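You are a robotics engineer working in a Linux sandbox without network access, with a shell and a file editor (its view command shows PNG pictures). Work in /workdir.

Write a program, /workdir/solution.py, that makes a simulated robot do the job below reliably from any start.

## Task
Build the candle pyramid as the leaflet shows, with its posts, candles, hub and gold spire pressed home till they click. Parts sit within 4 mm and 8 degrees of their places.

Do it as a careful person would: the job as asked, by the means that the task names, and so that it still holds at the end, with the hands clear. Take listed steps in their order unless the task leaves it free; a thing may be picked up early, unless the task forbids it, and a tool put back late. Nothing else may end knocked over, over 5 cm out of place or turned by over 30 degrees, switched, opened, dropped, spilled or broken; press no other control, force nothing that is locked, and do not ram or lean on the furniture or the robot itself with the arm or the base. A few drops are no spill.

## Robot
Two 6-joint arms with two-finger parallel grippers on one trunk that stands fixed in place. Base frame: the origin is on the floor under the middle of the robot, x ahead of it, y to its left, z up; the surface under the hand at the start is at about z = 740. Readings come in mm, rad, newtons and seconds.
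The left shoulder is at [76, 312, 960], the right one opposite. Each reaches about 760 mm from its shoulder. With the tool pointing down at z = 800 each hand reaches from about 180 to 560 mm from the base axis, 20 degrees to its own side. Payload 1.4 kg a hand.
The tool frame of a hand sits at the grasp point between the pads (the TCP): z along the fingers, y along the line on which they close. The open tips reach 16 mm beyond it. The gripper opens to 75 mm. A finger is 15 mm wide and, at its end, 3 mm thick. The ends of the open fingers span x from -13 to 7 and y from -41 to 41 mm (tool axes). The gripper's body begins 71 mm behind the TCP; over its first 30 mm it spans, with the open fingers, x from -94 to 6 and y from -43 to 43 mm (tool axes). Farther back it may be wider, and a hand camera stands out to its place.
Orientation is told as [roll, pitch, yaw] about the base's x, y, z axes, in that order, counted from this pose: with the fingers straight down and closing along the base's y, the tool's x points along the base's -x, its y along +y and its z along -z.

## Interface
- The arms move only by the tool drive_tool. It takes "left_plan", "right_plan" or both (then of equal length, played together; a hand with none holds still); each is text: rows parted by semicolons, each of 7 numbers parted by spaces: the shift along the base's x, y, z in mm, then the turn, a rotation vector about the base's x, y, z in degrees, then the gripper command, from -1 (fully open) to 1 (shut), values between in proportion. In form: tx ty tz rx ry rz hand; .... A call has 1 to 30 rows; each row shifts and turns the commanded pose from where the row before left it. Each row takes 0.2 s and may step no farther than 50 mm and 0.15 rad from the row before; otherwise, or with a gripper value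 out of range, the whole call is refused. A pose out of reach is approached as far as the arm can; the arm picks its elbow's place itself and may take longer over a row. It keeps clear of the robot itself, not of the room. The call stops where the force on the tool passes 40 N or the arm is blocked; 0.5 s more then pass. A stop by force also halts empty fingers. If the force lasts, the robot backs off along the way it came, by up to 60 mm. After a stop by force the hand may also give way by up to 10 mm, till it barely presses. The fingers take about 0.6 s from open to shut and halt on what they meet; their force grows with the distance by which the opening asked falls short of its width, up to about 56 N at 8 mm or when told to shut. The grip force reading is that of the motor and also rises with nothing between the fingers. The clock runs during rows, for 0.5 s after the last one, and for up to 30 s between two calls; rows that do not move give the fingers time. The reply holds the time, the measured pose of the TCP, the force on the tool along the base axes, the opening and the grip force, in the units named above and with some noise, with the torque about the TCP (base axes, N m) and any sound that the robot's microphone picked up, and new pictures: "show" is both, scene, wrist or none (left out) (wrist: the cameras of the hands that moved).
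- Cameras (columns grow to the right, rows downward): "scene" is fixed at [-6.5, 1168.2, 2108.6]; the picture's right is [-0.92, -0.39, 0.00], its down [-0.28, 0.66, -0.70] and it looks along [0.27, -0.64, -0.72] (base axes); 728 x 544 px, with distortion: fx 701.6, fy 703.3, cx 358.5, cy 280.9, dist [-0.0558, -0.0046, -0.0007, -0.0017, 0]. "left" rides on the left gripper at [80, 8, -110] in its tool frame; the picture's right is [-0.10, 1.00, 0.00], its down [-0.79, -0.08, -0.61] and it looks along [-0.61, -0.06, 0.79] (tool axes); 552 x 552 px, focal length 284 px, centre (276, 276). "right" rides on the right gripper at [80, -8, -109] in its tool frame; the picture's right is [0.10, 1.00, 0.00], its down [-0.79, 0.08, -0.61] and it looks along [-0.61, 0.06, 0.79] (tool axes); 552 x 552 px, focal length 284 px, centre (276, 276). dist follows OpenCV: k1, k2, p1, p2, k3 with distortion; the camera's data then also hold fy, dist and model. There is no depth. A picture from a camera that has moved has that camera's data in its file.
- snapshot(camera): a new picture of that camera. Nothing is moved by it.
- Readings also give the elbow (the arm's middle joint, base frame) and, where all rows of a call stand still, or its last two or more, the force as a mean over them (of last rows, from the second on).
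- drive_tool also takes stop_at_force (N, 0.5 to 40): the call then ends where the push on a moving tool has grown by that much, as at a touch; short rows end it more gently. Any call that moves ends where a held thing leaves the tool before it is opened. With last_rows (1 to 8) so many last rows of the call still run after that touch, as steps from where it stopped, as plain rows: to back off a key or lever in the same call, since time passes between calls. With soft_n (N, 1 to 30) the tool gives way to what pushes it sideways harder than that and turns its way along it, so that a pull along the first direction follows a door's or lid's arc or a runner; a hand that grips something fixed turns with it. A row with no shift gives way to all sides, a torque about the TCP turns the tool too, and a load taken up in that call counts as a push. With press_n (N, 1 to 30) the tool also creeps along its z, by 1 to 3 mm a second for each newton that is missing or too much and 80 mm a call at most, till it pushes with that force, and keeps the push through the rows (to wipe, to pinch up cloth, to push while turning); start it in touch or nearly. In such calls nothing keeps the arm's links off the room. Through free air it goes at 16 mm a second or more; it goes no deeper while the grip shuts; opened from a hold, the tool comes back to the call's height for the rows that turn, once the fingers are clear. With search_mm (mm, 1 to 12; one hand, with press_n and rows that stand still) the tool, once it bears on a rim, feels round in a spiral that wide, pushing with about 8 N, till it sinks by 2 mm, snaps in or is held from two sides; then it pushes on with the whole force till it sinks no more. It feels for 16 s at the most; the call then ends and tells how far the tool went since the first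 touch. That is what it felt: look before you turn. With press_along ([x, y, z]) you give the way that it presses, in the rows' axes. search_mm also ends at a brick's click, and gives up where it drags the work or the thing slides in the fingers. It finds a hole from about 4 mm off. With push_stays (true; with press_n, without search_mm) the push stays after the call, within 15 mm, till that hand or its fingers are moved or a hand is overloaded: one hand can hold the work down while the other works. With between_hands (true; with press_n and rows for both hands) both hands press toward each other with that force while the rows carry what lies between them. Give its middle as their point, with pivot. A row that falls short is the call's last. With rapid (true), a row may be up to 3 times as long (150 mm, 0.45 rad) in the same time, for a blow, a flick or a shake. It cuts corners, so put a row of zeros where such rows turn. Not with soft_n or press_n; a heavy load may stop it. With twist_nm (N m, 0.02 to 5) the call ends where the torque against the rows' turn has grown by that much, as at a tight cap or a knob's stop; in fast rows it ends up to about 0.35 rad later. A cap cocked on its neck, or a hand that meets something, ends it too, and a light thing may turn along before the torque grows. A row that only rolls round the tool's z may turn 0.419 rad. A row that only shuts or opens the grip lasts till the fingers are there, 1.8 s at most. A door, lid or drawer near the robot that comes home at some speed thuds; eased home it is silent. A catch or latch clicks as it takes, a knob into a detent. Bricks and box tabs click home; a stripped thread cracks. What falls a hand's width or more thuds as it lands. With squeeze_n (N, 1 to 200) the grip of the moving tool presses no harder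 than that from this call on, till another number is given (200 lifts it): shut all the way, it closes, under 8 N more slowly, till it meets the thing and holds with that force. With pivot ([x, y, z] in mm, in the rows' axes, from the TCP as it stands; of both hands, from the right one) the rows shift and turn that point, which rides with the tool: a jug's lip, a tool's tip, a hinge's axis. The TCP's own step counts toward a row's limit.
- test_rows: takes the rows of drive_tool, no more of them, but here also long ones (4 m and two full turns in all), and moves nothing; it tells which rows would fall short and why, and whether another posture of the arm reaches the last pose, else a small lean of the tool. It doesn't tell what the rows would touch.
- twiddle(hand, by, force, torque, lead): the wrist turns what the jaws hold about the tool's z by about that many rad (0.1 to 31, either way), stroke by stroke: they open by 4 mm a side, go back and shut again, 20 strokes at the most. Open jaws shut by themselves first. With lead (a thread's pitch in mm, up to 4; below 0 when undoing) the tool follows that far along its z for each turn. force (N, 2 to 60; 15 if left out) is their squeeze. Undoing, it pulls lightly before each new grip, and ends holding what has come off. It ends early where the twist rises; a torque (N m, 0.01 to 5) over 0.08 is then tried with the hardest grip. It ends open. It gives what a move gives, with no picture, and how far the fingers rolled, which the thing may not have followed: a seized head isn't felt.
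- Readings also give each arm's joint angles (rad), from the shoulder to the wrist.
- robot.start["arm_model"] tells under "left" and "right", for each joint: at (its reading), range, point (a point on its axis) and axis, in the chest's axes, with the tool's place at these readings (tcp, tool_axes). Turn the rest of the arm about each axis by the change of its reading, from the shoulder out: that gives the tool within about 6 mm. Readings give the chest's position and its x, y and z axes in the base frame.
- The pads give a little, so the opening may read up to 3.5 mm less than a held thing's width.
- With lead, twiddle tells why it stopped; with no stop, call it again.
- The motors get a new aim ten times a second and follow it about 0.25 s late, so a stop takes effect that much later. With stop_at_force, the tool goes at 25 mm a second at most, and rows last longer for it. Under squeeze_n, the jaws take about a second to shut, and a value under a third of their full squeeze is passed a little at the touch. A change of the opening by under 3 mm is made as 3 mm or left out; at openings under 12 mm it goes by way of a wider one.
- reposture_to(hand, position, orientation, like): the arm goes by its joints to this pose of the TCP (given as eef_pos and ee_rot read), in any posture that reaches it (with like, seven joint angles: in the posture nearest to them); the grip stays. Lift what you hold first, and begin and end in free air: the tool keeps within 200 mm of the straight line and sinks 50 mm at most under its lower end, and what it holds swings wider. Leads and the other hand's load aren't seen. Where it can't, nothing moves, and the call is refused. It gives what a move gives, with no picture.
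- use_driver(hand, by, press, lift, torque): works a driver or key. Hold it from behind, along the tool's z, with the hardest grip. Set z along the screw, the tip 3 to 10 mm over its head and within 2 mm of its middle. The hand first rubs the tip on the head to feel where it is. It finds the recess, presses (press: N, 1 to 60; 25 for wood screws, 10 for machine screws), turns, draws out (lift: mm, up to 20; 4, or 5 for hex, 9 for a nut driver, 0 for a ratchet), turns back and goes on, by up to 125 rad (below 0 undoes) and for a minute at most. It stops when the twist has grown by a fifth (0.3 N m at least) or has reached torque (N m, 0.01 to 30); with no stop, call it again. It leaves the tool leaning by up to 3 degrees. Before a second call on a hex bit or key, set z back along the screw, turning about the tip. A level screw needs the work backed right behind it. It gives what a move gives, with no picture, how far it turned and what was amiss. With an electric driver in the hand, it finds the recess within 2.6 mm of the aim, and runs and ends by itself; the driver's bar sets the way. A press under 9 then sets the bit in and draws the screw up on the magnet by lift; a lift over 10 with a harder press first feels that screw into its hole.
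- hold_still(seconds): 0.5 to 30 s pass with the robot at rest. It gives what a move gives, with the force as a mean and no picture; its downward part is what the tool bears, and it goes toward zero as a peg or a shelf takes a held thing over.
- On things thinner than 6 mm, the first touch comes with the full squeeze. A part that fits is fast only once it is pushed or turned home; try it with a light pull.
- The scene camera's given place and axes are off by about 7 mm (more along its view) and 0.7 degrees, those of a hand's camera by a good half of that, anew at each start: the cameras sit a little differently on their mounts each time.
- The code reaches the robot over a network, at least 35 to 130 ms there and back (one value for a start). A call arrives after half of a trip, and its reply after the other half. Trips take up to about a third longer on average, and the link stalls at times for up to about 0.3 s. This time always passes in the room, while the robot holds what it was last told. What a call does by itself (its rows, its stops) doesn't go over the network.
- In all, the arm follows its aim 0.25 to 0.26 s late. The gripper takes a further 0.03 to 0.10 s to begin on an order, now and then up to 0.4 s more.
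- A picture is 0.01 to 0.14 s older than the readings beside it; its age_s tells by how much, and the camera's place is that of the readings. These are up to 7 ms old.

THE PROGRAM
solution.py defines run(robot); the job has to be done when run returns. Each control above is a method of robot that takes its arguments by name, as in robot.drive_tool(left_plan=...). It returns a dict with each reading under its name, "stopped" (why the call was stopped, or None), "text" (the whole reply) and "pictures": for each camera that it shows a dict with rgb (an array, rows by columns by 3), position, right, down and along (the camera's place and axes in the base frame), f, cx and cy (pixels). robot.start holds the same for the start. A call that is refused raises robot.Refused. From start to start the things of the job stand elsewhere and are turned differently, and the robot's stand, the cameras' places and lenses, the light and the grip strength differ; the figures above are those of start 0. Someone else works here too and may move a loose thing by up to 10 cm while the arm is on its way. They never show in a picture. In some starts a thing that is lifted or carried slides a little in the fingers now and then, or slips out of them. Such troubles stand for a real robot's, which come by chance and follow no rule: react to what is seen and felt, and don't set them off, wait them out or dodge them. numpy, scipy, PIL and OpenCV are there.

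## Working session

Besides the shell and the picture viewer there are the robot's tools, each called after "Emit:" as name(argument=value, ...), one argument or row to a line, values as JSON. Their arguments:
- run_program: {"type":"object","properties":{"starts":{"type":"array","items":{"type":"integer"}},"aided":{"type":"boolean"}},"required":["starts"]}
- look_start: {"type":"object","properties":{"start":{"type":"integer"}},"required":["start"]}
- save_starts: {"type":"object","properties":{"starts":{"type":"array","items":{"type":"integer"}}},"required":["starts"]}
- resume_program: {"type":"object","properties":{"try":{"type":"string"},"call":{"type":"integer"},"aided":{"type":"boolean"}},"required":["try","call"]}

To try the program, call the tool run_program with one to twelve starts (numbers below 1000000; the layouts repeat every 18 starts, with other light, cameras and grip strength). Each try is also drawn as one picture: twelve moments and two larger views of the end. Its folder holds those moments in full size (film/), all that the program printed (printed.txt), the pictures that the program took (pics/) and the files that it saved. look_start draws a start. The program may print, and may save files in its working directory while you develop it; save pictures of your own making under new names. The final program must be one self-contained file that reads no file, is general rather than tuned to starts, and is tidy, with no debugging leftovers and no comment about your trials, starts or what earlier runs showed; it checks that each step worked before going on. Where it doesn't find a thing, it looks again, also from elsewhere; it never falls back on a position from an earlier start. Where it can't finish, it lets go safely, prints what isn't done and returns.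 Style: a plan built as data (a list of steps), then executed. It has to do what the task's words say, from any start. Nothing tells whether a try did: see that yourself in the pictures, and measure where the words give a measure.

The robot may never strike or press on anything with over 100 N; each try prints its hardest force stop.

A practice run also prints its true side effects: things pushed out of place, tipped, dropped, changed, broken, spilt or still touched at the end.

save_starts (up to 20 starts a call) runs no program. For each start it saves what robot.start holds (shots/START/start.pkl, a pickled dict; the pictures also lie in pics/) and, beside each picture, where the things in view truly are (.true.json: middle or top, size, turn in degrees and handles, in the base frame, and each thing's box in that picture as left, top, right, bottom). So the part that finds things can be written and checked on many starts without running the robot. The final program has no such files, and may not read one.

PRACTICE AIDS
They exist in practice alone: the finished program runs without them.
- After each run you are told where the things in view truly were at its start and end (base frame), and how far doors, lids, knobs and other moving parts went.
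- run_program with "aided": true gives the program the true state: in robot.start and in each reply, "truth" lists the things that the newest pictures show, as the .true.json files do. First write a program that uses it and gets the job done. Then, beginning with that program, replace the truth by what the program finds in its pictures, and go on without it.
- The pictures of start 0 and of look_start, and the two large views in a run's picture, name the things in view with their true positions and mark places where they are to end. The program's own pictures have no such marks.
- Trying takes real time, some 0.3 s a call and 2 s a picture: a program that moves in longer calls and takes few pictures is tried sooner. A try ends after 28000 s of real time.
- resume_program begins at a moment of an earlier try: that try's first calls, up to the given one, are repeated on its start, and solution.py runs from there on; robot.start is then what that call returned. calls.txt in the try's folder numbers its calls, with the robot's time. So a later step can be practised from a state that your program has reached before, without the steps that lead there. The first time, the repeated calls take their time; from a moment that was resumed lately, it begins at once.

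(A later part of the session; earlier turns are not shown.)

```bash
cd /workdir; wc -l src/*.py; cat mk.sh; cat src/00_head.py src/40_arm.py
```

```text
   110 src/00_head.py
   108 src/10_solid.py
    19 src/15_colours.py
   130 src/20_shapes.py
   150 src/30_view.py
   140 src/40_arm.py
   213 src/50_world.py
    58 src/55_find.py
   194 src/60_sight.py
   199 src/65_moves.py
    92 src/70_grips.py
   120 src/75_seat.py
   492 src/80_build.py
    32 src/90_plan.py
    29 src/95_run.py
  2086 total
#!/bin/bash
# mk.sh N [extra] : development build that does N steps
cd /workdir; cat src/*.py tmp/dev.py > solution.py; echo "STEPS = ${1:-99}" >> solution.py; echo "$2" >> solution.py; python -m py_compile solution.py; rm -rf __pycache__
"""Builds the candle pyramid of the leaflet with two arms.

Every part is a small solid model that is fitted to the edges in the hand cameras' pictures. One
Kalman filter holds the places of all parts and the errors of both arms. The job is the list PLAN:
each step finds its part, picks it, sets it in its seat and checks that it sits.
Lengths are in mm, angles in rad unless a name says otherwise, poses are 4 x 4 matrices.
"""
import re
from contextlib import suppress
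from functools import cache

import cv2
import numpy as np
from scipy.linalg import block_diag
from scipy.spatial import ConvexHull, cKDTree

TABLE = 740.0
UP = np.array([0.0, 0.0, 1.0])
DEG = np.pi / 180
HANDS = ("left", "right")
OTHER_HAND = {"left": "right", "right": "left"}


# ---------------------------------------------------------------- poses

def turn(vector):
    return cv2.Rodrigues(np.asarray(vector, float))[0]


def turn_vector(R):
    skew = np.array([R[2, 1] - R[1, 2], R[0, 2] - R[2, 0], R[1, 0] - R[0, 1]]) / 2
    sine, cosine = np.linalg.norm(skew), (np.trace(R) - 1) / 2
    if sine < 1e-6:
        return skew if cosine > 0 else cv2.Rodrigues(np.array(R))[0].ravel()
    return skew * np.arctan2(sine, cosine) / sine


def pose(position=(0, 0, 0), R=None):
    T = np.eye(4)
    T[:3, 3] = position
    if R is not None:
        T[:3, :3] = R
    return T


def at(x, y, z, yaw=0.0):
    return pose((x, y, z), turn(UP * yaw))


def inverse(T):
    return pose(-T[:3, :3].T @ T[:3, 3], T[:3, :3].T)


def carry(T, points):
    return np.asarray(points, float) @ T[:3, :3].T + T[:3, 3]


def shifted(T, shift):
    return pose(T[:3, 3] + shift, T[:3, :3])


def nudge(six):
    """The pose of a small shift (first three) and turn (last three)."""
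    return pose(six[:3], turn(six[3:]))


def gap_between(A, B):
    """Shift and turn from pose A to pose B, in the base frame's axes."""
    return np.r_[B[:3, 3] - A[:3, 3], turn_vector(B[:3, :3] @ A[:3, :3].T)]


def moved(T, six):
    return pose(T[:3, 3] + six[:3], turn(six[3:]) @ T[:3, :3])


def adjoint(T):
    """Takes a small shift and turn, told in the frame T, to the frame that T is told in."""
    R = T[:3, :3]
    return np.block([[R, np.cross(T[:3, 3], R.T).T], [np.zeros((3, 3)), R]])


def tool_at(position, pitch, yaw=0.0, roll=0.0):
    """A tool pose; with no pitch the fingers point down, with a negative one forward."""
    return pose(position, turn(UP * yaw) @ turn((0, pitch, 0)) @ turn((roll, 0, 0)) @ np.diag([-1.0, 1.0, -1.0]))


def bearing(way):
    return np.arctan2(way[1], way[0])


def heading(T):
    return bearing(T[:2, 0])


def lies(T):
    return T[2, 2] < 0.8


def wrap(angle, period=2 * np.pi):
    return (angle + period / 2) % period - period / 2


def ring(radius, count, first=0.0):
    angles = first + 2 * np.pi * np.arange(count) / count
    return radius * np.c_[np.cos(angles), np.sin(angles)]


def unit(vectors):
    return vectors / np.maximum(np.linalg.norm(vectors, axis=-1, keepdims=True), 1e-9)



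# ---------------------------------------------------------------- arms

JOINTS = [0, 1, 3, 4, 5, 6]
UPRIGHT = np.array([0, 0, 90, 0, 90, 0]) * DEG
STIFFNESS = np.array([80, 80, 80, 14, 10, 10]) * 1e3            # N mm per rad
FRICTION = np.array([3.7, 9.5, 13, 12.5, 7, 6.5]) * 1e-3        # by how much a joint stays behind its command
SCATTER = np.array([2.5, 3.7, 5.3, 5.3, 3, 2.6]) * 1e-3         # and how much that differs from move to move
SHOULDER = np.eye(6)[1]
SHIFT_AND_TURN = np.repeat([1.0, 2.5e-3, 0.0], [3, 3, 6])
OPENING = 75.0
DRIFT = np.repeat([0.8, 0.2 * DEG], 3)
ARM_ERRORS = np.concatenate([DRIFT, [0.012] * 6, [0.06] * 3, [7] * 3, [0.01] * 3, [0.002] * 6])


class Arm:
    """An arm's kinematics and readings, and how far its tool truly lies from where it is read.

    That error is a sum of: a drift, joint offsets, turns of the tool about the wrist's axes,
    a shift and a turn in the base frame, and the play in each joint.
    """

    def __init__(self, name, start):
        model, chest = start["arm_model"][name], np.array(start["chest position"])
        self.name = name
        self.zero, self.limits = np.array(model["at"])[JOINTS], np.array(model["range"])[JOINTS]
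        self.pivots, self.axes = np.array(model["point"])[JOINTS] + chest, unit(np.array(model["axis"])[JOINTS])
        u, _, vt = np.linalg.svd(np.array(model["tool_axes"]).T)
        self.zero_tool = pose(model["tcp"] + chest, u @ vt)
        tool, jacobian, (foot, shoulder, elbow, wrist, swivel, roll) = self.forward(UPRIGHT)
        self.signs = np.sign(jacobian[3:].sum(0))
        self.foot, self.shoulder = foot[:2], complex(shoulder[0] - foot[0], shoulder[2])
        self.upper, self.fore = complex(*(elbow - shoulder)[::2]), complex(*(wrist - elbow)[::2])
        self.link = swivel[0] - wrist[0]
        self.hand = carry(inverse(tool), (swivel[0], roll[1], roll[2]))
        self.errors, self.states = np.zeros(len(ARM_ERRORS)), None
        self.play, self.friction = np.zeros(6), FRICTION
        self.doubt = np.diag(np.r_[np.zeros(6), [1.2e-3] * 6] ** 2)
        self.opening, self.load = OPENING, None
        self.read = self.angles = None
        self.take(start)
        self.halt()

    def forward(self, angles):
        """The tool's pose, its Jacobian and the joints' places."""
        T, pivots, axes = np.eye(4), [], []
        for pivot, axis, angle in zip(self.pivots, self.axes, angles - self.zero):
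            pivots.append(carry(T, pivot))
            axes.append(T[:3, :3] @ axis)
            R = turn(axis * angle)
            T = T @ pose(pivot - R @ pivot, R)
        T = T @ self.zero_tool
        return T, np.vstack([np.cross(axes, T[:3, 3] - pivots).T, np.transpose(axes)]), pivots

    def solve(self, T):
        """Joint angles for one or many tool poses; the elbow is straight where they are too far."""
        x, z = T[..., :3, 0], T[..., :3, 2]
        centre = T[..., :3, 3] + T[..., :3, :3] @ self.hand
        out = centre[..., 0] - self.foot[0] + 1j * (centre[..., 1] - self.foot[1])
        along, side = ((v[..., 0] + 1j * v[..., 1]) / out * abs(out) for v in (z, x))
        link = along.real + 1j * z[..., 2]
        link = link / np.maximum(abs(link), 1e-9)
        reach = abs(out) + 1j * centre[..., 2] - self.link * link - self.shoulder
        a, b = abs(self.upper), abs(self.fore)
        bend = np.arccos(np.clip((abs(reach) ** 2 - a * a - b * b) / (2 * a * b), -1, 1))
        upper = np.angle(reach) - np.angle(a + b * np.exp(-1j * bend))
        shoulder = np.angle(self.upper) - upper
        elbow = np.angle(self.fore) - (upper - bend) - shoulder
        swivel = np.arcsin(np.clip(along.imag, -1, 1))
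        level = (side.real + 1j * x[..., 2]) / link
        roll = np.arctan2(side.imag * np.cos(swivel) - level.real * np.sin(swivel), -level.imag)
        wrist = wrap(-np.angle(link) - shoulder - elbow)
        return UPRIGHT + self.signs * np.stack([np.angle(out), shoulder, elbow, wrist, swivel, roll], -1)

    def slack(self, angles):
        """How far the nearest joint is from its stop, or the elbow from being too straight to steer."""
        stops = np.minimum(angles - self.limits[:, 0], self.limits[:, 1] - angles).min(-1)
        return np.minimum(stops, (angles[..., 2] - 0.75) / 2)

    def trail(self, angles):
        """Reading less command after each joint has gone down, and up. The shoulder rubs more, the more it bears."""
        levers = self.forward(angles)[1][2]
        sag = 0.004 * SHOULDER - levers / STIFFNESS * (self.load.kind.weight if self.load else 0)
        friction = self.friction + SHOULDER * 2.3e-5 * (abs(levers) - 340)
        return np.array([sag + friction, sag - friction])

    def halt(self):
        """The robot has set its command to about where the arm is."""
        self.command = self.angles
        self.doubt += np.diag((6 * SHIFT_AND_TURN) ** 2)

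    def learn(self, run):
        """Corrects the command as it is believed to be, and the friction, by where a free move has ended."""
        went = abs(run) > 0.004
        H = np.hstack([np.linalg.inv(self.forward(self.angles)[1]), -np.diag(np.sign(run))])
        miss = (self.angles - self.command - np.choose(run > 0, self.trail(self.angles)))[went]
        self.doubt += np.diag((0.18 * SHIFT_AND_TURN) ** 2)
        variance = H[went] @ self.doubt @ H[went].T + np.diag((SCATTER * (1 + 0.5 * (abs(run).max() > 0.3)))[went] ** 2)
        surprise = max(1, miss @ np.linalg.solve(variance, miss) / 20)
        gain = self.doubt @ H[went].T @ np.linalg.inv(variance * surprise)
        change = gain @ miss
        self.doubt -= gain @ H[went] @ self.doubt
        self.command, self.friction = self.command + H[:, :6] @ change[:6], self.friction + change[6:]

    def take(self, reply):
        """Notes the readings, and returns how far the joints have moved."""
        roll, pitch, yaw = reply[self.name + "_ee_rot"]
        self.read = tool_at(reply[self.name + "_eef_pos"], pitch, yaw, roll)
        self.gap = reply[self.name + "_finger_gap"]
        self.force = np.array(reply.get(self.name + "_mean force", reply[self.name + "_ft_force"]))
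        angles = self.solve(self.read)
        change = angles - (angles if self.angles is None else self.angles)
        self.angles, self.play = angles, np.clip(self.play + change * (abs(change) > 0.002) / 0.005, -1, 1)
        self.effects = self.error_effects(angles)
        return np.linalg.norm(change)

    def error_effects(self, angles):
        jacobian = self.forward(angles)[1]
        turns = np.vstack([np.zeros((3, 3)), jacobian[3:, 3:]])
        return np.hstack([np.eye(6), jacobian, turns, np.eye(6), jacobian * self.play])

    def pose(self):
        return moved(self.read, self.effects @ self.errors)

    def twist(self, size):
        H = np.zeros((6, size))
        H[:, self.states] = adjoint(pose(self.pose()[:3, 3])) @ self.effects
        return H

    def angles_for(self, T):
        """The joint readings at which the tool truly has this pose."""
        angles = self.solve(moved(T, -self.effects @ self.errors))
        for _ in range(2):
            angles = self.solve(moved(T, -self.error_effects(angles) @ self.errors))
        return angles

    def pose_at(self, angles):
        return moved(self.forward(angles)[0], self.error_effects(angles) @ self.errors)
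```

```bash
cd /workdir; cat src/65_moves.py src/70_grips.py
```

```text
# ---------------------------------------------------------------- moving

RUN_UP = 0.011
FLEX = 0.2                              # mm per newton
GREATEST_LAG = np.array([120, 0.34])    # shift and turn of the tool behind its command, short of counting as blocked


def gripper_points(opening):
    """Points on the fingers and on the rest of the gripper, in the tool's frame."""
    fingers = [finger.skin[::3] + (0, side * opening / 2, 0) for side, finger in zip((1, -1), FINGERS)]
    return np.vstack(fingers), np.vstack([PALM.skin, CAMERA.skin])


class Obstacles:
    """The table, the robot's front and the surfaces of some (solid, pose) pairs."""

    def __init__(self, solids):
        self.tree = cKDTree(np.vstack([carry(T, solid.skin) for solid, T in solids] + [np.zeros((1, 3))]))

    def clearance(self, points, enough=25.0):
        x, _, z = points.T
        front = np.maximum(x - 150, np.minimum(z - 842, x - 112))
        return min(self.tree.query(points, distance_upper_bound=enough)[0].min(), z.min() - TABLE, front.min(), enough)


def placed(bodies):
    return [(body.solid, body.pose()) for body in bodies]


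class Moves:
    """Drives the arms. Friction leaves each joint short of its command, so commands lead by as much."""

    def __init__(self, robot, world):
        self.robot, self.world = robot, world

    def send(self, arm, commands):
        """Plays a list of joint commands, one row each, or more where a step is too long."""
        rows, last, grip = [], arm.forward(arm.command)[0], 1 - 2 * arm.opening / OPENING
        for command in commands:
            T = arm.forward(command)[0]
            step = gap_between(last, T)
            count = int(max(np.linalg.norm(step[:3]) / 48, np.linalg.norm(step[3:]) / 0.145)) + 1
            rows += [" ".join(f"{x:.4f}" for x in (*step[:3] / count, *step[3:] / count / DEG, grip))] * count
            last = T
        for first in range(0, len(rows), 30):
            reply = self.robot.drive_tool(**{arm.name + "_plan": ";".join(rows[first:first + 30])})
            self.world.take(reply)
            self.world.listen(reply)
            if reply["stopped"] or "out of reach" in reply["text"]:
                arm.halt()
                raise Trouble(f"the {arm.name} arm stopped short")
        arm.command = commands[-1]

    def glide(self, arm, path, stride=40.0, free=True):
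        """Goes through these joint readings. In free air it learns by how much the joints trail."""
        commands, last, run, trail = [arm.command], arm.angles, np.zeros(6), arm.trail(path[-1])
        for goal in path:
            way = goal - last
            moving = abs(way) > 0.0008
            run = np.where(moving & (way * run < 0), 0, run) + way * moving
            lead = np.choose(run > 0, trail)
            length = np.linalg.norm(gap_between(arm.forward(last)[0], arm.forward(goal)[0])[:3])
            count = int(max(length, 350 * abs(way).max()) / stride) + 1
            for k in range(0 if len(commands) == 1 else 1, count + 1):
                commands.append(np.where(run != 0, last + way * k / count - lead, commands[-1]))
            last = goal
        self.send(arm, commands[1:] + commands[-1:])
        if free and abs(arm.angles - last).max() > 0.08:
            raise Trouble(f"the {arm.name} arm did not get there")
        if free:
            arm.learn(run)

    def line(self, arm, *goals, stride=15.0, free=True):
        """Goes along straight lines through these true poses of the tool."""
        path, T = [], arm.pose()
        for goal in goals:
            step = gap_between(T, goal)
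            count = int(max(np.linalg.norm(step[:3]), 150 * np.linalg.norm(step[3:])) / stride) + 1
            path += [arm.angles_for(moved(T, step * (k + 1) / count)) for k in range(count)]
            T = goal
        if arm.slack(np.array(path)).min() < -0.1:
            raise Trouble(f"the {arm.name} arm does not reach")
        self.glide(arm, path, 1.5 * stride, free)

    def rise(self, arm, height):
        self.line(arm, shifted(arm.pose(), UP * height))

    def retreat(self, arm, height):
        """Goes up, and as much toward the arm's foot as it has to."""
        inward = np.r_[unit(arm.foot - arm.pose()[:2, 3]), 0]
        goals = [shifted(arm.pose(), height * way) for way in (UP, UP + 0.5 * inward, 0.6 * UP + inward, 0.5 * UP, 0.1 * UP)]
        slacks = [min(arm.slack(arm.angles_for(goal)), 0.05) for goal in goals]
        self.line(arm, goals[np.argmax(slacks)], free=False)

    def swoop(self, arm, goal, height):
        """Comes straight down to the goal from a height. Joints that hardly share in that get a run-up before."""
        low, middle, high = (arm.angles_for(shifted(goal, UP * level)) for level in (0, height, height + 6))
        idle = abs(low - middle) < 0.005
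        low[idle] = middle[idle] = (0.65 * low + 0.35 * middle)[idle]
        start = middle - np.where(low < middle, -1, 1) * np.maximum(abs(high - middle), RUN_UP)
        lift = [arm.angles_for(shifted(arm.pose(), UP * 0.8 * height))] if arm.pose()[2, 3] < goal[2, 3] + 0.6 * height else []
        self.glide(arm, lift + [start, middle, low], 7.0)

    def settle(self, arm, goal, tolerances):
        """Comes down anew till the tool rests near the goal. Returns how far off it stays, in tolerances."""
        for attempt in range(4):
            miss = np.linalg.norm(gap_between(goal, arm.pose())[:3] / tolerances)
            if miss < 1 or attempt == 3:
                return miss
            self.swoop(arm, goal, 10)

    def bear(self, arm, angles, force, point):
        """The command with which the arm, held at these readings, pushes with a force at a point of the tool."""
        T, jacobian, _ = arm.forward(angles)
        torque = jacobian.T @ np.r_[force, np.cross(T[:3, :3] @ point, force)]
        give, (down, up) = torque / STIFFNESS, arm.trail(angles)
        share = np.clip(0.5 + give / (down - up), 0, 1)
        give /= max(1, *np.linalg.norm((jacobian @ give).reshape(2, 3), axis=1) / GREATEST_LAG)
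        return angles + give - share * up - (1 - share) * down

    def ramp(self, arm, *commands):
        """Goes through these commands in small steps, and rests at the last."""
        rows = [arm.command]
        for command in commands:
            rows += list(np.linspace(rows[-1], command, int(abs(command - rows[-1]).max() / 0.025) + 2)[1:])
        self.send(arm, rows[1:] + rows[-1:])

    def push(self, arm, force, point):
        """Presses straight down where the tool is. Something has to bear it."""
        with suppress(Trouble):
            self.ramp(arm, self.bear(arm, arm.angles, -UP * force, point))

    def relax(self, arm):
        """Stops pushing. Under load the readings lie deeper than the tool does."""
        angles = arm.angles_for(shifted(arm.pose(), UP * FLEX * np.clip(arm.force[2] - 2, 0, 25)))
        with suppress(Trouble):
            self.ramp(arm, self.bear(arm, angles, np.zeros(3), np.zeros(3)))

    def coax(self, arm, point, depth):
        """Leans straight down, which slides a part down a chamfer, and then aims that much deeper."""
        lean, drop = (arm.angles_for(shifted(arm.pose(), -UP * way)) for way in (1, depth))
        lean = self.bear(arm, lean, -UP * 3.0, point)
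        self.ramp(arm, lean, lean, self.bear(arm, drop, -UP * 0.4, point))

    def grip(self, arm, opening):
        arm.opening = min(opening, OPENING)
        self.send(arm, [arm.command])

    def travel(self, arm, goal):
        """Goes to a pose by the shortest of some arched ways that keeps clear of everything."""
        world = self.world
        other = world.arms[OTHER_HAND[arm.name]]
        things = [body for body in world.parts if body is not arm.load] + other.fingers + [other.palm]
        obstacles = Obstacles(placed(things) + [(CAMERA, other.pose())])
        cloud = np.vstack(gripper_points(max(arm.opening, arm.gap)))[::2]
        if arm.load:
            cloud = np.vstack([cloud, carry(arm.load.local, arm.load.solid.skin[::3])])
        ends = (arm.pose(), goal)
        room = [obstacles.clearance(carry(T, cloud)) for T in ends]
        farthest = max(LEAFLET, *(beyond(carry(T, cloud)) for T in ends)) + 5

        def arch(T, height):
            inward = np.r_[unit(arm.foot - T[:2, 3]), 0]
            levels = sorted({0, min(height, 70), height})
            return [arm.angles_for(shifted(T, UP * level + inward * 0.7 * max(0, level - 70))) for level in levels]

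        def shortfall(path):
            worst = 0.0
            for a, b in zip(path, path[1:]):
                for angles in np.linspace(a, b, int(abs(b - a).max() / 0.04) + 2)[1:]:
                    T = arm.pose_at(angles)
                    points = carry(T, cloud)
                    need = min(24, *(r - 2 + 0.25 * np.linalg.norm((T - end)[:3, 3]) for r, end in zip(room, ends)))
                    worst = max(worst, need - obstacles.clearance(points), beyond(points) - farthest)
                    if worst > 12:
                        return worst
            return worst

        ups, downs = ([arch(T, height) for height in (0, 35, 70, 120, 180, 240)] for T in ends)
        paths = [np.array(up + down[::-1]) for up in ups for down in downs]
        paths = [path for path in paths if arm.slack(path[1:]).min() > -0.02]
        best = (12, None)
        for path in sorted(paths, key=lambda path: np.linalg.norm(np.diff(path, axis=0), axis=1).sum()):
            best = min(best, (shortfall(path), path), key=lambda pair: pair[0])
            if best[0] <= 0:
                break
        if best[1] is None:
            raise Trouble(f"the {arm.name} arm finds no clear way")
        self.glide(arm, best[1][1:])


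LEAFLET = 650.0


def beyond(points):
    """How far the points reach toward the leaflet, which leans back behind the work."""
    return np.max(points[:, 0] - 0.25 * (points[:, 2] - TABLE) - 2 * np.maximum(abs(points[:, 1] + 100) - 300, 0))


# ---------------------------------------------------------------- choosing grips

PITCHES = np.array([15, 22, 30, 37, 44, 50, 56, 62]) * DEG
ACROSS = np.array([(56, 0), (62, 0), (75, 0), (90, 0), (110, 0), (60, 180), (75, 180), (90, 180)]) * DEG    # for a lying part: pitch, roll
LOWEST_CORNER, TIP = np.array([6.5, 0.0, 16.0]), np.array([1.4, 0.0, 16.0])
AWKWARD = 9.0       # the cost of a move from which on another way is sought


@cache
def grips(kind):
    """Tool poses in a part's frame, by hold and pitch and then by heading, and a cost for each."""
    tools, costs = [], []
    for rank, (forward, height) in enumerate(kind.holds):
        choices = [(tool_at((forward - 1, 0, height), -pitch) @ pose(-LOWEST_CORNER), steepness(kind, pitch)) for pitch in PITCHES]
        if kind.rolls:
            choices += [(tool_at((4, 0, height + 5), -pitch) @ at(0, 0, 0, roll) @ pose(-TIP), 1.5) for pitch, roll in ACROSS]
        for tool, cost in choices:
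            foot = carry(inverse(tool), -UP * 10) - (80, 0, -110)
            aslant = np.arccos(unit(foot) @ (-0.61, 0, 0.79))
            tools.append([at(0, 0, 0, np.pi * (2 * k / kind.headings + (forward < 0))) @ tool for k in range(kind.headings)])
            costs.append(0.2 * rank + cost + min(lack(-aslant, -32 * DEG, 12 * DEG), 3))
    return np.array(tools), np.array(costs)


def steepness(kind, pitch):
    """The cost of a pitch. The flatter the fingers lie, the more a push down goes sideways."""
    return 0.4 * ((pitch - 35 * DEG) / (25 * DEG)) ** 2 + (kind.click and kind.gentle) * lack(-pitch, -37 * DEG, 9 * DEG)


def lack(value, enough, scale):
    return (np.maximum(enough - value, 0) / scale) ** 2


def hover_height(kind, T, tool):
    """How far over its grip the hand has to be for the fingertips to clear the part."""
    return max(45.0, carry(T, kind.solid.skin)[:, 2].max() - tool[2, 3] + 36)


class Access:
    """The cost for an arm of each grip on a part that has the pose T. Collisions are checked on demand."""

    def __init__(self, arm, kind, T, obstacles, margin, choices=None):
        self.pose, self.obstacles, self.own = T, obstacles, Obstacles([(kind.solid, T)])
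        self.grips, costs = choices or grips(kind)
        self.fingers, self.body = gripper_points(min(kind.width + 2 * margin, OPENING))
        error = arm.effects @ arm.errors
        tools = pose(-error[:3]) @ T @ self.grips
        tools[..., :3, :3] = turn(-error[3:]) @ tools[..., :3, :3]
        angles, over = arm.solve(tools), arm.solve(pose(UP * 70) @ tools @ pose(R=turn((0, kind.lean, 0))))
        slack = np.minimum(arm.slack(angles), arm.slack(over) + 0.04)
        self.cost = costs[:, None] + 2 * lack(slack, 0.3, 0.25) + lack(slack, 0.08, 0.03)
        self.cost += 0.6 * (angles[..., 4] - np.pi / 2) ** 2 + 0.2 * angles[..., 5] ** 2
        self.cost += AWKWARD * (T[2, 3] > TABLE + 50) * (-self.grips[..., 2, 2] > np.cos(kind.pitch))
        self.cost[(slack < 0) | (tools[..., 2, 2] > -0.2)] = np.inf
        self.checked = np.zeros(self.cost.shape, bool)

    def check(self, index):
        if self.checked[index]:
            return
        self.checked[index] = True
        tool = self.pose @ self.grips[index]
        fingers, body = carry(tool, self.fingers), carry(tool, self.body)
        near = self.obstacles.clearance(np.vstack([fingers + UP * lift for lift in (0, 8, 20)]), 8)
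        far = near > 0.8 and min(self.own.clearance(body) + 4, *(self.obstacles.clearance(body + UP * lift) for lift in (0, 25, 50)))
        self.cost[index] += np.inf if far < 7 else lack(near, 7, 5) + 2 * lack(far, 22, 14)

    def best(self):
        while True:
            index = np.unravel_index(self.cost.argmin(), self.cost.shape)
            if self.checked[index] or self.cost[index] == np.inf:
                return self.cost[index], self.grips[index]
            self.check(index)


def best_grip(pick, place, period, bound=np.inf):
    """The cost of the cheapest grip that suits both ends, and that grip. From the bound on, a cost counts as endless."""
    rows, headings = pick.cost.shape
    stride = max(1, round(headings * period / (2 * np.pi)))
    while True:
        alike = place.cost.reshape(rows, -1, stride)
        total = pick.cost + np.tile(alike.min(1), headings // stride)
        row, side = np.unravel_index(total.argmin(), total.shape)
        other = alike[row, :, side % stride].argmin() * stride + side % stride
        if total.min() >= bound:
            return np.inf, None
        if pick.checked[row, side] and place.checked[row, other]:
            return total.min(), pick.grips[row, side]
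        place.check((row, other))
        if place.cost[row, other] < np.inf:
            pick.check((row, side))
```

```bash
cd /workdir; cat src/80_build.py
```

```text
# ---------------------------------------------------------------- building

PICK_MARGIN, PLACE_MARGIN, STRADDLE_MARGIN = 7.0, 3.0, 4.0      # of each open finger from the part
RELEASE = 2 * PLACE_MARGIN + 1.5            # by how much the fingers open to let go
ROOMY = 352.0                               # from this x on, the robot's own front does not hinder a grip on a vane

# Views of the table: the point looked at, the distance, the elevation and the turn from the arm's own direction.
SURVEY = [((470, -330), 400, 50, 0), ((500, -120), 430, 44, -12), ((460, -30), 370, 58, 14),
          ((470, 330), 400, 50, 0), ((350, 210), 330, 66, 8), ((500, 120), 430, 44, 12), ((460, 30), 370, 58, -14)]
SEARCH = [((x, side * y), 340, elevation, side * aside) for elevation, aside in ((62, 15), (50, -22))
          for x in (350, 470, 590) for y in (60, 240, 430) for side in (1, -1)]


def viewpoint(arm, target, distance, elevation, side=0.0):
    """The tool pose from which the camera sees a point, well below the fingertips; a flatter one if that is out of reach."""
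    azimuth = bearing(target[:2] - arm.foot) + side * DEG
    eye = target - distance * turn(UP * azimuth) @ turn((0, elevation * DEG, 0))[:, 0]
    tool = tool_at(eye, (elevation - 72) * DEG, azimuth) @ pose(-arm.camera.local[:3, 3])
    if elevation > 35 and arm.slack(arm.angles_for(tool)) < 0.02:
        return viewpoint(arm, target, distance, elevation - 4, side)
    return tool


def cheapest(plans):
    return min(plans, key=lambda plan: plan[0])


class Builder:
    def __init__(self, robot):
        self.world = World(robot.start)
        self.sight, self.moves = Sight(robot, self.world), Moves(robot, self.world)
        self.arms = list(self.world.arms.values())
        self.base, self.rotor = self.world.all(BASE)[0], self.world.all(TURNTABLE)[0]
        self.rack, self.shoved = self.world.all(VANE_RACK)[0], 0.0
        self.active = self.watcher = self.step = None

    # ------------------------------------------------------------ finding

    def home(self, arm):
        return tool_at((285, np.sign(arm.foot[1]) * 330, 1000), -15 * DEG)

    def nearer(self, point):
        return min(self.arms, key=lambda arm: np.linalg.norm(arm.foot - point[:2]))

    def use(self, arm):
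        """Parks the other arm, if that one is still out."""
        other = self.world.arms[OTHER_HAND[arm.name]]
        if other in (self.active, self.watcher):
            self.moves.travel(other, self.home(other))
        self.active, self.watcher = arm, None

    def stand_by(self, target):
        """Brings the idle hand to where its camera sees a point from the side."""
        arm = self.world.arms[OTHER_HAND[self.active.name]]
        for distance in (290, 330, 370, 410):
            tool = viewpoint(arm, target, distance, 20)
            if arm.slack(arm.angles_for(tool)) > 0.05:
                with suppress(Trouble):
                    self.watcher = arm
                    return self.moves.travel(arm, tool)

    def look(self, arm, part, *needed):
        if self.watcher:
            self.sight.watch(self.watcher, part)
        self.sight.look(arm, part, *needed)

    def missing(self):
        return [body for body in self.world.kit if body.parent is None and not body.found]

    def look_over(self, target, distance, elevation, side):
        """Looks at a point with the nearer hand, or with one that holds a part, and seeks there what is missing."""
        arm = next((arm for arm in self.arms if arm.load), self.nearer(target))
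        self.use(arm)
        self.moves.travel(arm, viewpoint(arm, np.r_[target, TABLE][:3], distance, elevation, side))
        view = self.sight.look(arm)
        for body in self.missing():
            self.seek(view, body)

    def seek(self, view, body):
        """A part that has slipped or been knocked may also be caught over its seat, or lie on its side."""
        step, kind, sight = self.step, body.kind, self.sight
        rack, seat = body.stock
        if rack and sight.confirm(view, body, rack, [rack.pose() @ seat]):
            return
        if step.kind is kind and step.host:
            host = self.world.all(step.host)[0]
            spins = np.arange(-60, 60, 15) * DEG if kind is CROWN else [0]
            guesses = [step.seat] + [step.seat @ at(0, 0, rim, spin) for rim in kind.rims for spin in spins]
            if sight.confirm(view, body, host, [host.pose() @ T for T in guesses]):
                return
        if kind.stands and sight.locate(view, body, standing(kind)):
            return
        if step.action != "survey" and kind.rolls:
            sight.locate(view, body, lying(kind))

    def survey(self, step):
        """Learns how the cameras sit, and looks over the table with both hands."""
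        if self.active is None:
            for arm in self.arms:
                self.sight.calibrate(arm)
                self.moves.glide(arm, [arm.angles_for(self.home(arm))])
        for view in SURVEY:
            self.look_over(*view)
        self.search()

    def search(self):
        """Looks for what is missing from more and more places, beginning where it was last."""
        for body in self.missing():
            last = body.pose()[:2, 3]
            for view in sorted(SEARCH, key=lambda view: np.linalg.norm(view[0] - last) - 6 * view[2]):
                if not body.found:
                    with suppress(Trouble):
                        self.look_over(*view)
            if not body.found:
                raise Trouble(f"the {body.kind.name} is not to be seen")

    # ------------------------------------------------------------ choosing

    def obstacles(self, part):
        return Obstacles(placed(body for body in self.world.parts if body is not part))

    def carry_plan(self, part, start, goal, bound=np.inf):
        """The cheapest (cost, arm, grip) that takes a part from one pose to another."""
        obstacles, kind, best = self.obstacles(part), part.kind, (np.inf, None, None)
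        for arm in self.arms:
            pick, place = Access(arm, kind, start, obstacles, PICK_MARGIN - 2), Access(arm, kind, goal, obstacles, PLACE_MARGIN)
            cost, grip = best_grip(pick, place, kind.period, min(bound, best[0]))
            best = cheapest([best, (cost, arm, grip)])
        return best

    def place_plan(self, arm, goal):
        """The cost of holding the part, as it lies in the fingers, at the goal, and its best turn there."""
        part, kind = arm.load, arm.load.kind
        spins = np.arange(0, 2 * np.pi - 0.01, kind.period or 5 * DEG)
        choices = np.array([[at(0, 0, 0, spin) @ inverse(part.local) for spin in spins]]), np.zeros(1)
        cost, grip = Access(arm, kind, goal, self.obstacles(part), PLACE_MARGIN, choices).best()
        return cost, grip @ part.local

    def parts_plan(self, parts, goal, bound=np.inf):
        """The cheapest (cost, arm, grip, part) that brings one of the parts to a pose."""
        best = (np.inf, None, None, None)
        for part in parts:
            best = cheapest([best, (*self.carry_plan(part, part.pose(), goal, min(bound, best[0])), part)])
        return best

    def best_rotor_turn(self, parts, host, seat):
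        """The turn of the rotor after which a seat on it is easiest to fill: in line with the arm and the axis.

        A vane's slot lies a little ahead of that line, which leaves reach for turning on to the next one.
        """
        local, axis, best = self.rotor.local, self.rotor.pose()[:2, 3], (AWKWARD + 3, 0.0)
        if parts[0].kind is VANE:
            return wrap(bearing(axis - self.nearer(self.rack.pose()[:2, 3]).foot) + 15 * DEG - heading(host.pose() @ seat))
        for angle in sorted(np.arange(-180, 180, 12) * DEG, key=abs):
            effort = (angle != 0) * 0.5 + abs(angle) / 3
            self.rotor.local = at(0, 0, 0, angle) @ local
            goal = host.pose() @ seat
            cost, arm, _, _ = self.parts_plan(parts, goal, best[0] - effort)
            if arm:
                aslant = bearing(goal[:2, 3] - axis) - bearing(axis - arm.foot)
                best = min(best, (cost + effort + 2 * np.sin(aslant) ** 2, angle))
        self.rotor.local = local
        return best[1]

    def best_shove(self, vanes):
        """How far to push the rack away so that these vanes are easy to grip, short of touching anything else."""
        family = self.world.family(self.rack)
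        others = Obstacles(placed(body for body in self.world.parts if body not in family))
        cloud = np.vstack([carry(T, solid.skin) for solid, T in placed(family)])
        wanted, way = ROOMY - min(vane.pose()[0, 3] for vane in vanes), 0
        while way < wanted and others.tree.query(cloud + self.rack.pose()[:3, 0] * (way + 3))[0].min() > 12:
            way += 3
        return way

    def stops(self, part):
        """Poses on free spots of the table in which the part can be left for a moment, the handiest first."""
        yaws = heading(part.pose()) + np.array([0] if part.kind.headings > 3 else [0, 40, -40]) * DEG
        rests = [at(0, 0, 0, yaw) for yaw in yaws] + (lying(part.kind)[::3] if lies(part.pose()) else [])
        reach = np.linalg.norm(carry(rests[-1], part.solid.skin)[:, :2], axis=1).max()
        spots = np.mgrid[290:620:40, -460:440:40, TABLE:TABLE + 1].reshape(3, -1).T
        room = self.obstacles(part).tree.query(spots + UP * 10)[0] - reach
        costs = np.hypot(spots[:, 0] - 350, spots[:, 1] / 2) / 100 + lack(room, 70, 25)
        return [shifted(T, spots[index]) for index in np.argsort(costs) if room[index] > 15 for T in rests]

    # ------------------------------------------------------------ handling

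    def shake(self, host):
        """After a touch, the host may have slid a little and the rotor may have turned."""
        self.world.loosen(host.chain()[-1], spread(0.4, 0, 0, 0.25))
        if self.rotor in host.chain():
            self.world.loosen(self.rotor, spread(0.15, 0.25, 0, 3))
            self.sight.spun = self.rotor

    def reach(self, arm, part, grip, opening):
        """Brings the open fingers down on both sides of a part."""
        moves, sight, kind = self.moves, self.sight, part.kind
        self.use(arm)
        arm.opening = min(opening, OPENING)
        planned = part.pose() @ grip
        moves.travel(arm, shifted(planned, UP * hover_height(kind, part.pose(), planned)))
        sight.look(arm, part)
        if np.linalg.norm(gap_between(planned, part.pose() @ grip) * (1, 1, 1, 60, 60, 60)) > 16:
            raise Trouble(f"the {kind.name} has been moved")
        moves.line(arm, shifted(part.pose() @ grip, UP * 40), shifted(part.pose() @ grip, UP * 14))
        sight.look(arm, part)
        goal = part.pose() @ grip
        moves.settle(arm, shifted(goal, UP * 14), (2.8, 2.8, 8))
        moves.line(arm, goal)
        if moves.settle(arm, goal, 2.0) > 2:
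            raise Trouble(f"the fingers do not get round the {kind.name}", part)

    def take(self, arm, part, grip):
        """Closes the fingers on a part."""
        self.reach(arm, part, grip, part.kind.width + 2 * PICK_MARGIN)
        self.moves.grip(arm, 0.0)
        if not -7 < arm.gap - part.kind.width < 6:
            raise Trouble(f"the fingers missed the {part.kind.name}", part)

    def hold(self, arm, part, grip):
        self.take(arm, part, grip)
        self.world.hand_over(part, arm, np.array([0.4, 1.0, 0.4, 0.015, 0.015, 0.015]))
        arm.load = part

    def pick(self, arm, part, grip):
        self.hold(arm, part, grip)
        self.moves.rise(arm, part.kind.rims[0] + 22)
        self.look_at_load(arm, SLIDE)

    def look_at_load(self, arm, slide, *needed):
        if arm.gap < arm.load.kind.width - 7:
            raise Trouble(f"the {arm.load.kind.name} has slipped out")
        self.world.loosen(arm.load, spread(0.15, 0.4, 0.15 + slide), arm.load.local)
        self.look(arm, arm.load, *needed)

    def let_go(self, arm, parent):
        """The held part stays where it is, on this parent."""
        part = arm.load
        self.moves.relax(arm)
        self.world.hand_over(part, parent, spread(0.8, 1.0))
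        arm.load = None
        self.moves.grip(arm, arm.gap + RELEASE)
        self.moves.rise(arm, hover_height(part.kind, part.pose(), arm.pose()))
        self.look(arm, part)

    def set_down(self, arm, T):
        """Sets the held part on the table."""
        part = arm.load
        T = T @ self.place_plan(arm, T)[1]
        self.moves.travel(arm, shifted(T, UP * 24) @ inverse(part.local))
        with suppress(Trouble):
            self.look_at_load(arm, SLIDE)
        self.moves.swoop(arm, shifted(T, UP * 2) @ inverse(part.local), 10)
        self.moves.line(arm, shifted(arm.pose(), UP * (T[2, 3] - part.pose()[2, 3] - 2)), stride=2, free=False)
        self.let_go(arm, None)
        if not lies(T):
            self.world.put(part, None, at(*part.pose()[:2, 3], TABLE, heading(part.pose())), spread(2, 0.05, 0.05, 2))

    def relay(self, parts, goal):
        """Takes one of the parts to a place on the table from which a hand can bring it to the goal."""
        best = (2 * AWKWARD, None)
        for rank, stop in enumerate(T for T in self.stops(parts[0]) if parts[0].kind.stands or lies(T)):
            if best[0] < 3 + rank / 10:
                break
            onward = self.carry_plan(parts[0], stop, goal, min(AWKWARD, best[0] - 0.5))[0]
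            if onward < np.inf:
                cost, *plan = self.parts_plan(parts, stop, best[0] - onward)
                best = cheapest([best, (cost + onward, *plan, stop)])
        if best[1]:
            _, arm, grip, part, stop = best
            self.pick(arm, part, grip)
            self.set_down(arm, stop)

    def shove(self, way):
        """Slides the vane rack along its own x, with both open fingers against one of its long sides."""
        moves, rack, side = self.moves, self.rack, np.sign(way)
        arm = self.nearer(rack.pose()[:2, 3])
        touch = tool_at((RACK_SIDES[0] - 21 if way > 0 else RACK_SIDES[1] + 7, 0, 21), 0)
        self.use(arm)
        arm.opening = OPENING
        moves.travel(arm, rack.pose() @ at(-7 * side, 0, 60) @ touch)
        self.sight.look(arm, rack)
        moves.line(arm, rack.pose() @ at(-7 * side, 0, 60) @ touch, rack.pose() @ at(-7 * side, 0, 0) @ touch)
        before, lead = rack.pose(), 0.0
        for _ in range(2):
            moves.line(arm, before @ at(way + lead, 0, 0) @ touch, stride=5, free=False)
            made, _, lifted = (inverse(before) @ arm.pose() @ inverse(touch))[:3, 3]
            made -= 0.9 * lifted * (way > 0)    # the fingers' slanting edges ride up
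            lead = np.clip(way - made, -30, 30)
        rack.local, self.shoved = before @ at(made, 0, 0), self.shoved + made
        self.world.loosen(rack, spread(3, 0, 0, 2))
        moves.line(arm, *(rack.pose() @ at(-9 * side, 0, height) @ touch for height in (3, 60)))
        self.sight.look(arm, rack)

    def misfit(self, part, host, seat):
        """By how much a part is aside from its seat, above it, and tilted."""
        gap = gap_between(alike(part.kind, host.pose() @ seat, part.pose()), part.pose())
        return np.linalg.norm(gap[:2]), gap[2], np.linalg.norm(gap[3:5])

    def turn_rotor(self, yaw, tolerance):
        """Turns the turntable, with all that it carries, to this angle on the base."""
        for _ in range(8):
            wanted = wrap(yaw - heading(self.rotor.local))
            if abs(wanted) < tolerance:
                return
            strokes = int(abs(wanted) / (95 * DEG)) + 1
            plans = (self.stroke_plan(wanted / count) for count in (strokes, strokes + 1, 2 * strokes + 2))
            plan = next((plan for plan in plans if plan[0] < AWKWARD), None)
            if plan is None:
                raise Trouble("no hand can turn the turntable")
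            self.stroke(*plan[1:])
        raise Trouble("the turntable does not turn as it should")

    def stroke_plan(self, angle):
        """The cheapest (cost, arm, grip, handle, way to hold it, angle) that turns the rotor by this angle."""
        vanes, hubs = ([body for body in self.world.all(kind) if body.seat] for kind in (VANE, HUB))
        handles = [(vane, way) for vane in vanes for way in STRADDLES] or [(body, body.kind) for body in hubs or [self.rotor]]
        local, plans = self.rotor.local, []
        for handle, way in handles:
            ends = []
            for self.rotor.local in (local @ at(0, 0, 0, angle), local):
                obstacles = self.obstacles(handle)
                ends.append([Access(arm, way, handle.pose(), obstacles, PLACE_MARGIN + 1) for arm in self.arms])
            for arm, end, start in zip(self.arms, *ends):
                cost, grip = best_grip(start, end, 2 * np.pi)
                plans.append((cost + 1.5 * (arm is not self.active), arm, grip, handle, way, angle))
        return cheapest(plans)

    def stroke(self, arm, grip, handle, way, angle):
        """Takes the rotor round by a handle. A vane is only straddled, so that nothing tugs at the shaft."""
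        moves, rotor = self.moves, self.rotor
        touch, lag = np.sign(angle) * np.array(STRADDLES.get(way, (0, 0))) * DEG
        if way in STRADDLES:
            self.reach(arm, handle, grip, way.width + 2 * STRADDLE_MARGIN)
        else:
            self.take(arm, handle, grip)
        axis, tool = pose(rotor.pose()[:3, 3]), arm.pose()
        steps = np.linspace(0, angle + lag, int(abs(angle + lag) / (6 * DEG)) + 2)[1:]
        moves.line(arm, *(axis @ at(0, 0, 0, a) @ inverse(axis) @ tool for a in (*steps, angle + lag - touch)), free=False)
        rotor.local = rotor.local @ at(0, 0, 0, gap_between(tool, arm.pose())[5] - lag + touch)
        self.shake(rotor)
        if way not in STRADDLES:
            moves.relax(arm)
            moves.grip(arm, arm.gap + RELEASE)
        moves.rise(arm, hover_height(handle.kind, handle.pose(), arm.pose()))
        self.sight.look(arm, handle)

    def spare(self, kind):
        """The parts of a kind that are still to be fitted; one that has fallen or is on the pyramid goes first."""
        parts = [body for body in self.world.all(kind) if not body.seat]
        return [body for body in parts if self.base in body.chain() or lies(body.pose())] or parts

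    def fetch(self, step, host):
        """Picks up a part in such a way that it can be brought to the step's seat."""
        parts = self.spare(step.kind)
        if self.rotor in host.chain() and step.seat[:2, 3].any() and not lies(parts[0].pose()):
            self.aim(step)
        cost = self.parts_plan(parts, host.pose() @ step.seat)[0]
        if cost > 2.5 and parts[0].parent is self.rack and (way := self.best_shove(parts)) > 8:
            self.shove(way)
        elif cost > AWKWARD:
            self.relay(parts, host.pose() @ step.seat)
        cost, arm, grip, part = self.parts_plan(parts, host.pose() @ step.seat)
        if cost == np.inf:
            raise Trouble(f"no hand can bring the {step.kind.name} to its seat")
        self.pick(arm, part, grip)

    def bring(self, step, host):
        """Sets the held part, or else one that is fetched, in the step's seat. Returns that part."""
        if not self.active.load:
            self.fetch(step, host)
        arm, part = self.active, self.active.load
        cost, spin = self.place_plan(arm, host.pose() @ step.seat)
        if cost == np.inf:
            self.put_aside(arm)
            raise Trouble(f"the {part.kind.name} lay badly in the fingers")
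        seating = Seating(self, arm, host, step.seat @ spin)
        seating.insert()
        seating.bottom_out()
        self.let_go(arm, host)
        return part

    def press_down(self, part, host, seat):
        """Takes hold of a part that is in its seat but not at the bottom of it, and works it down."""
        cost, arm, grip = self.carry_plan(part, part.pose(), part.pose())
        if cost == np.inf:
            raise Trouble(f"no hand can get at the {part.kind.name}")
        self.hold(arm, part, grip)
        Seating(self, arm, host, alike(part.kind, seat, inverse(host.pose()) @ part.pose())).bottom_out()
        self.let_go(arm, host)

    def press_on(self, part, spot):
        """Presses on a spot of a part with the shut fingers, harder and harder till something snaps."""
        world, moves, obstacles = self.world, self.moves, self.obstacles(part)
        cost, grip, arm = cheapest((*Access(arm, SPOT, part.pose() @ spot, obstacles, 0).best(), arm) for arm in self.arms)
        if cost == np.inf:
            return
        self.use(arm)
        arm.opening, popped = 0.0, world.popped
        moves.travel(arm, part.pose() @ spot @ at(0, 0, 20) @ grip)
        self.sight.look(arm, part)
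        moves.swoop(arm, part.pose() @ spot @ at(0, 0, 3) @ grip, 10)
        moves.line(arm, shifted(arm.pose(), -UP * 5), stride=2, free=False)
        for force in PRESS[:-1]:
            if world.popped == popped:
                moves.push(arm, force, LOWEST_CORNER)
        moves.relax(arm)
        moves.rise(arm, 15)

    def is_home(self, part, host, seat):
        aside, height, tilt = self.misfit(part, host, seat)
        return self.world.clicked() if part.kind.click else np.hypot(aside, height) < 3.2 and tilt < 15 * DEG

    def put_aside(self, arm):
        """Sets the held part back in its rack, or else on a free spot of the table."""
        rack, seat = arm.load.stock
        cost, spin = self.place_plan(arm, rack.pose() @ seat) if rack else (np.inf, None)
        if cost < AWKWARD:
            Seating(self, arm, rack, seat @ spin).insert()
            self.let_go(arm, rack)
            return
        stop = next((T for T in self.stops(arm.load) if self.place_plan(arm, T)[0] < 4), None)
        if stop is None:
            raise Trouble(f"there is no place to put the {arm.load.kind.name} down")
        self.set_down(arm, stop)

    # ------------------------------------------------------------ the steps

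    def aim(self, step):
        """Turns the rotor so that the step's seat is easy to fill."""
        angle = self.best_rotor_turn(self.spare(step.kind), self.world.all(step.host)[0], step.seat)
        self.turn_rotor(heading(self.rotor.local) + angle, 11 * DEG)

    def fit(self, step):
        """Fetches a part and sets it in its seat. One that is in there already is not lifted, only pressed down."""
        world, kind = self.world, step.kind
        host, part = world.all(step.host)[0], self.spare(kind)[0]
        aside, height, tilt = self.misfit(part, host, step.seat)
        if self.active.load or aside > 6 or not -6 < height < kind.rims[-1] - 3 or tilt > 20 * DEG:
            part = self.bring(step, host)
        elif not self.is_home(part, host, step.seat):
            self.press_down(part, host, step.seat)
        if not self.is_home(part, host, step.seat):
            raise Trouble(f"the {kind.name} is not home", part)
        part.seat, seat = step, host.pose() @ step.seat
        spin = wrap(heading(inverse(seat) @ part.pose()), kind.period or 1e-6)
        world.put(part, host, seat @ at(0, 0, 0, spin), spread(0.15, 0.1, 0.3, 2) if kind.click else spread(0.4, 0.7, 0.4, 2))

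    def replace(self, step):
        """Draws the vane rack back to where it stood."""
        if self.shoved > 15:
            self.shove(-self.shoved)

    def align(self, step):
        self.turn_rotor(heading(step.seat), 3.5 * DEG)

    def finish(self, step):
        """Leaves the hands empty and clear of the work."""
        self.moves.retreat(self.active, 30)
        self.use(self.active)
        if self.active.load:
            self.put_aside(self.active)
        self.moves.travel(self.active, self.home(self.active))

    def secure(self):
        """If a post has been levered out of its fit, presses on the crown plate over one post after the other."""
        crown = self.world.all(CROWN)[0]
        for spot in OVER_POSTS:
            if self.world.popped and crown.seat and not self.active.load:
                self.press_on(crown, spot)

    def recover(self, suspect):
        """Gets the hand clear, takes another look at the suspect, and finds what has been lost."""
        arm = self.active
        self.moves.relax(arm)
        if arm.load and arm.gap < arm.load.kind.width - 7:
            suspect, arm.load = arm.load, None
            self.world.lose(suspect)
        if not arm.load and arm.opening == 0:
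            self.moves.grip(arm, max(arm.gap + 8, 30))
        self.moves.retreat(arm, 50)
        if suspect and suspect is not arm.load:
            place = suspect.pose()[:3, 3].clip((300, -480, TABLE), (620, 420, TABLE + 120))
            self.shake(suspect)
            self.look_over(place, 340, 55, 0)
            for body in suspect.chain()[::-1]:
                share, count = merit(self.sight.quality, [body])
                if not body.seat and share < SURE and (body is suspect or count >= 40):
                    self.world.lose(body)
                    break
        self.search()
```

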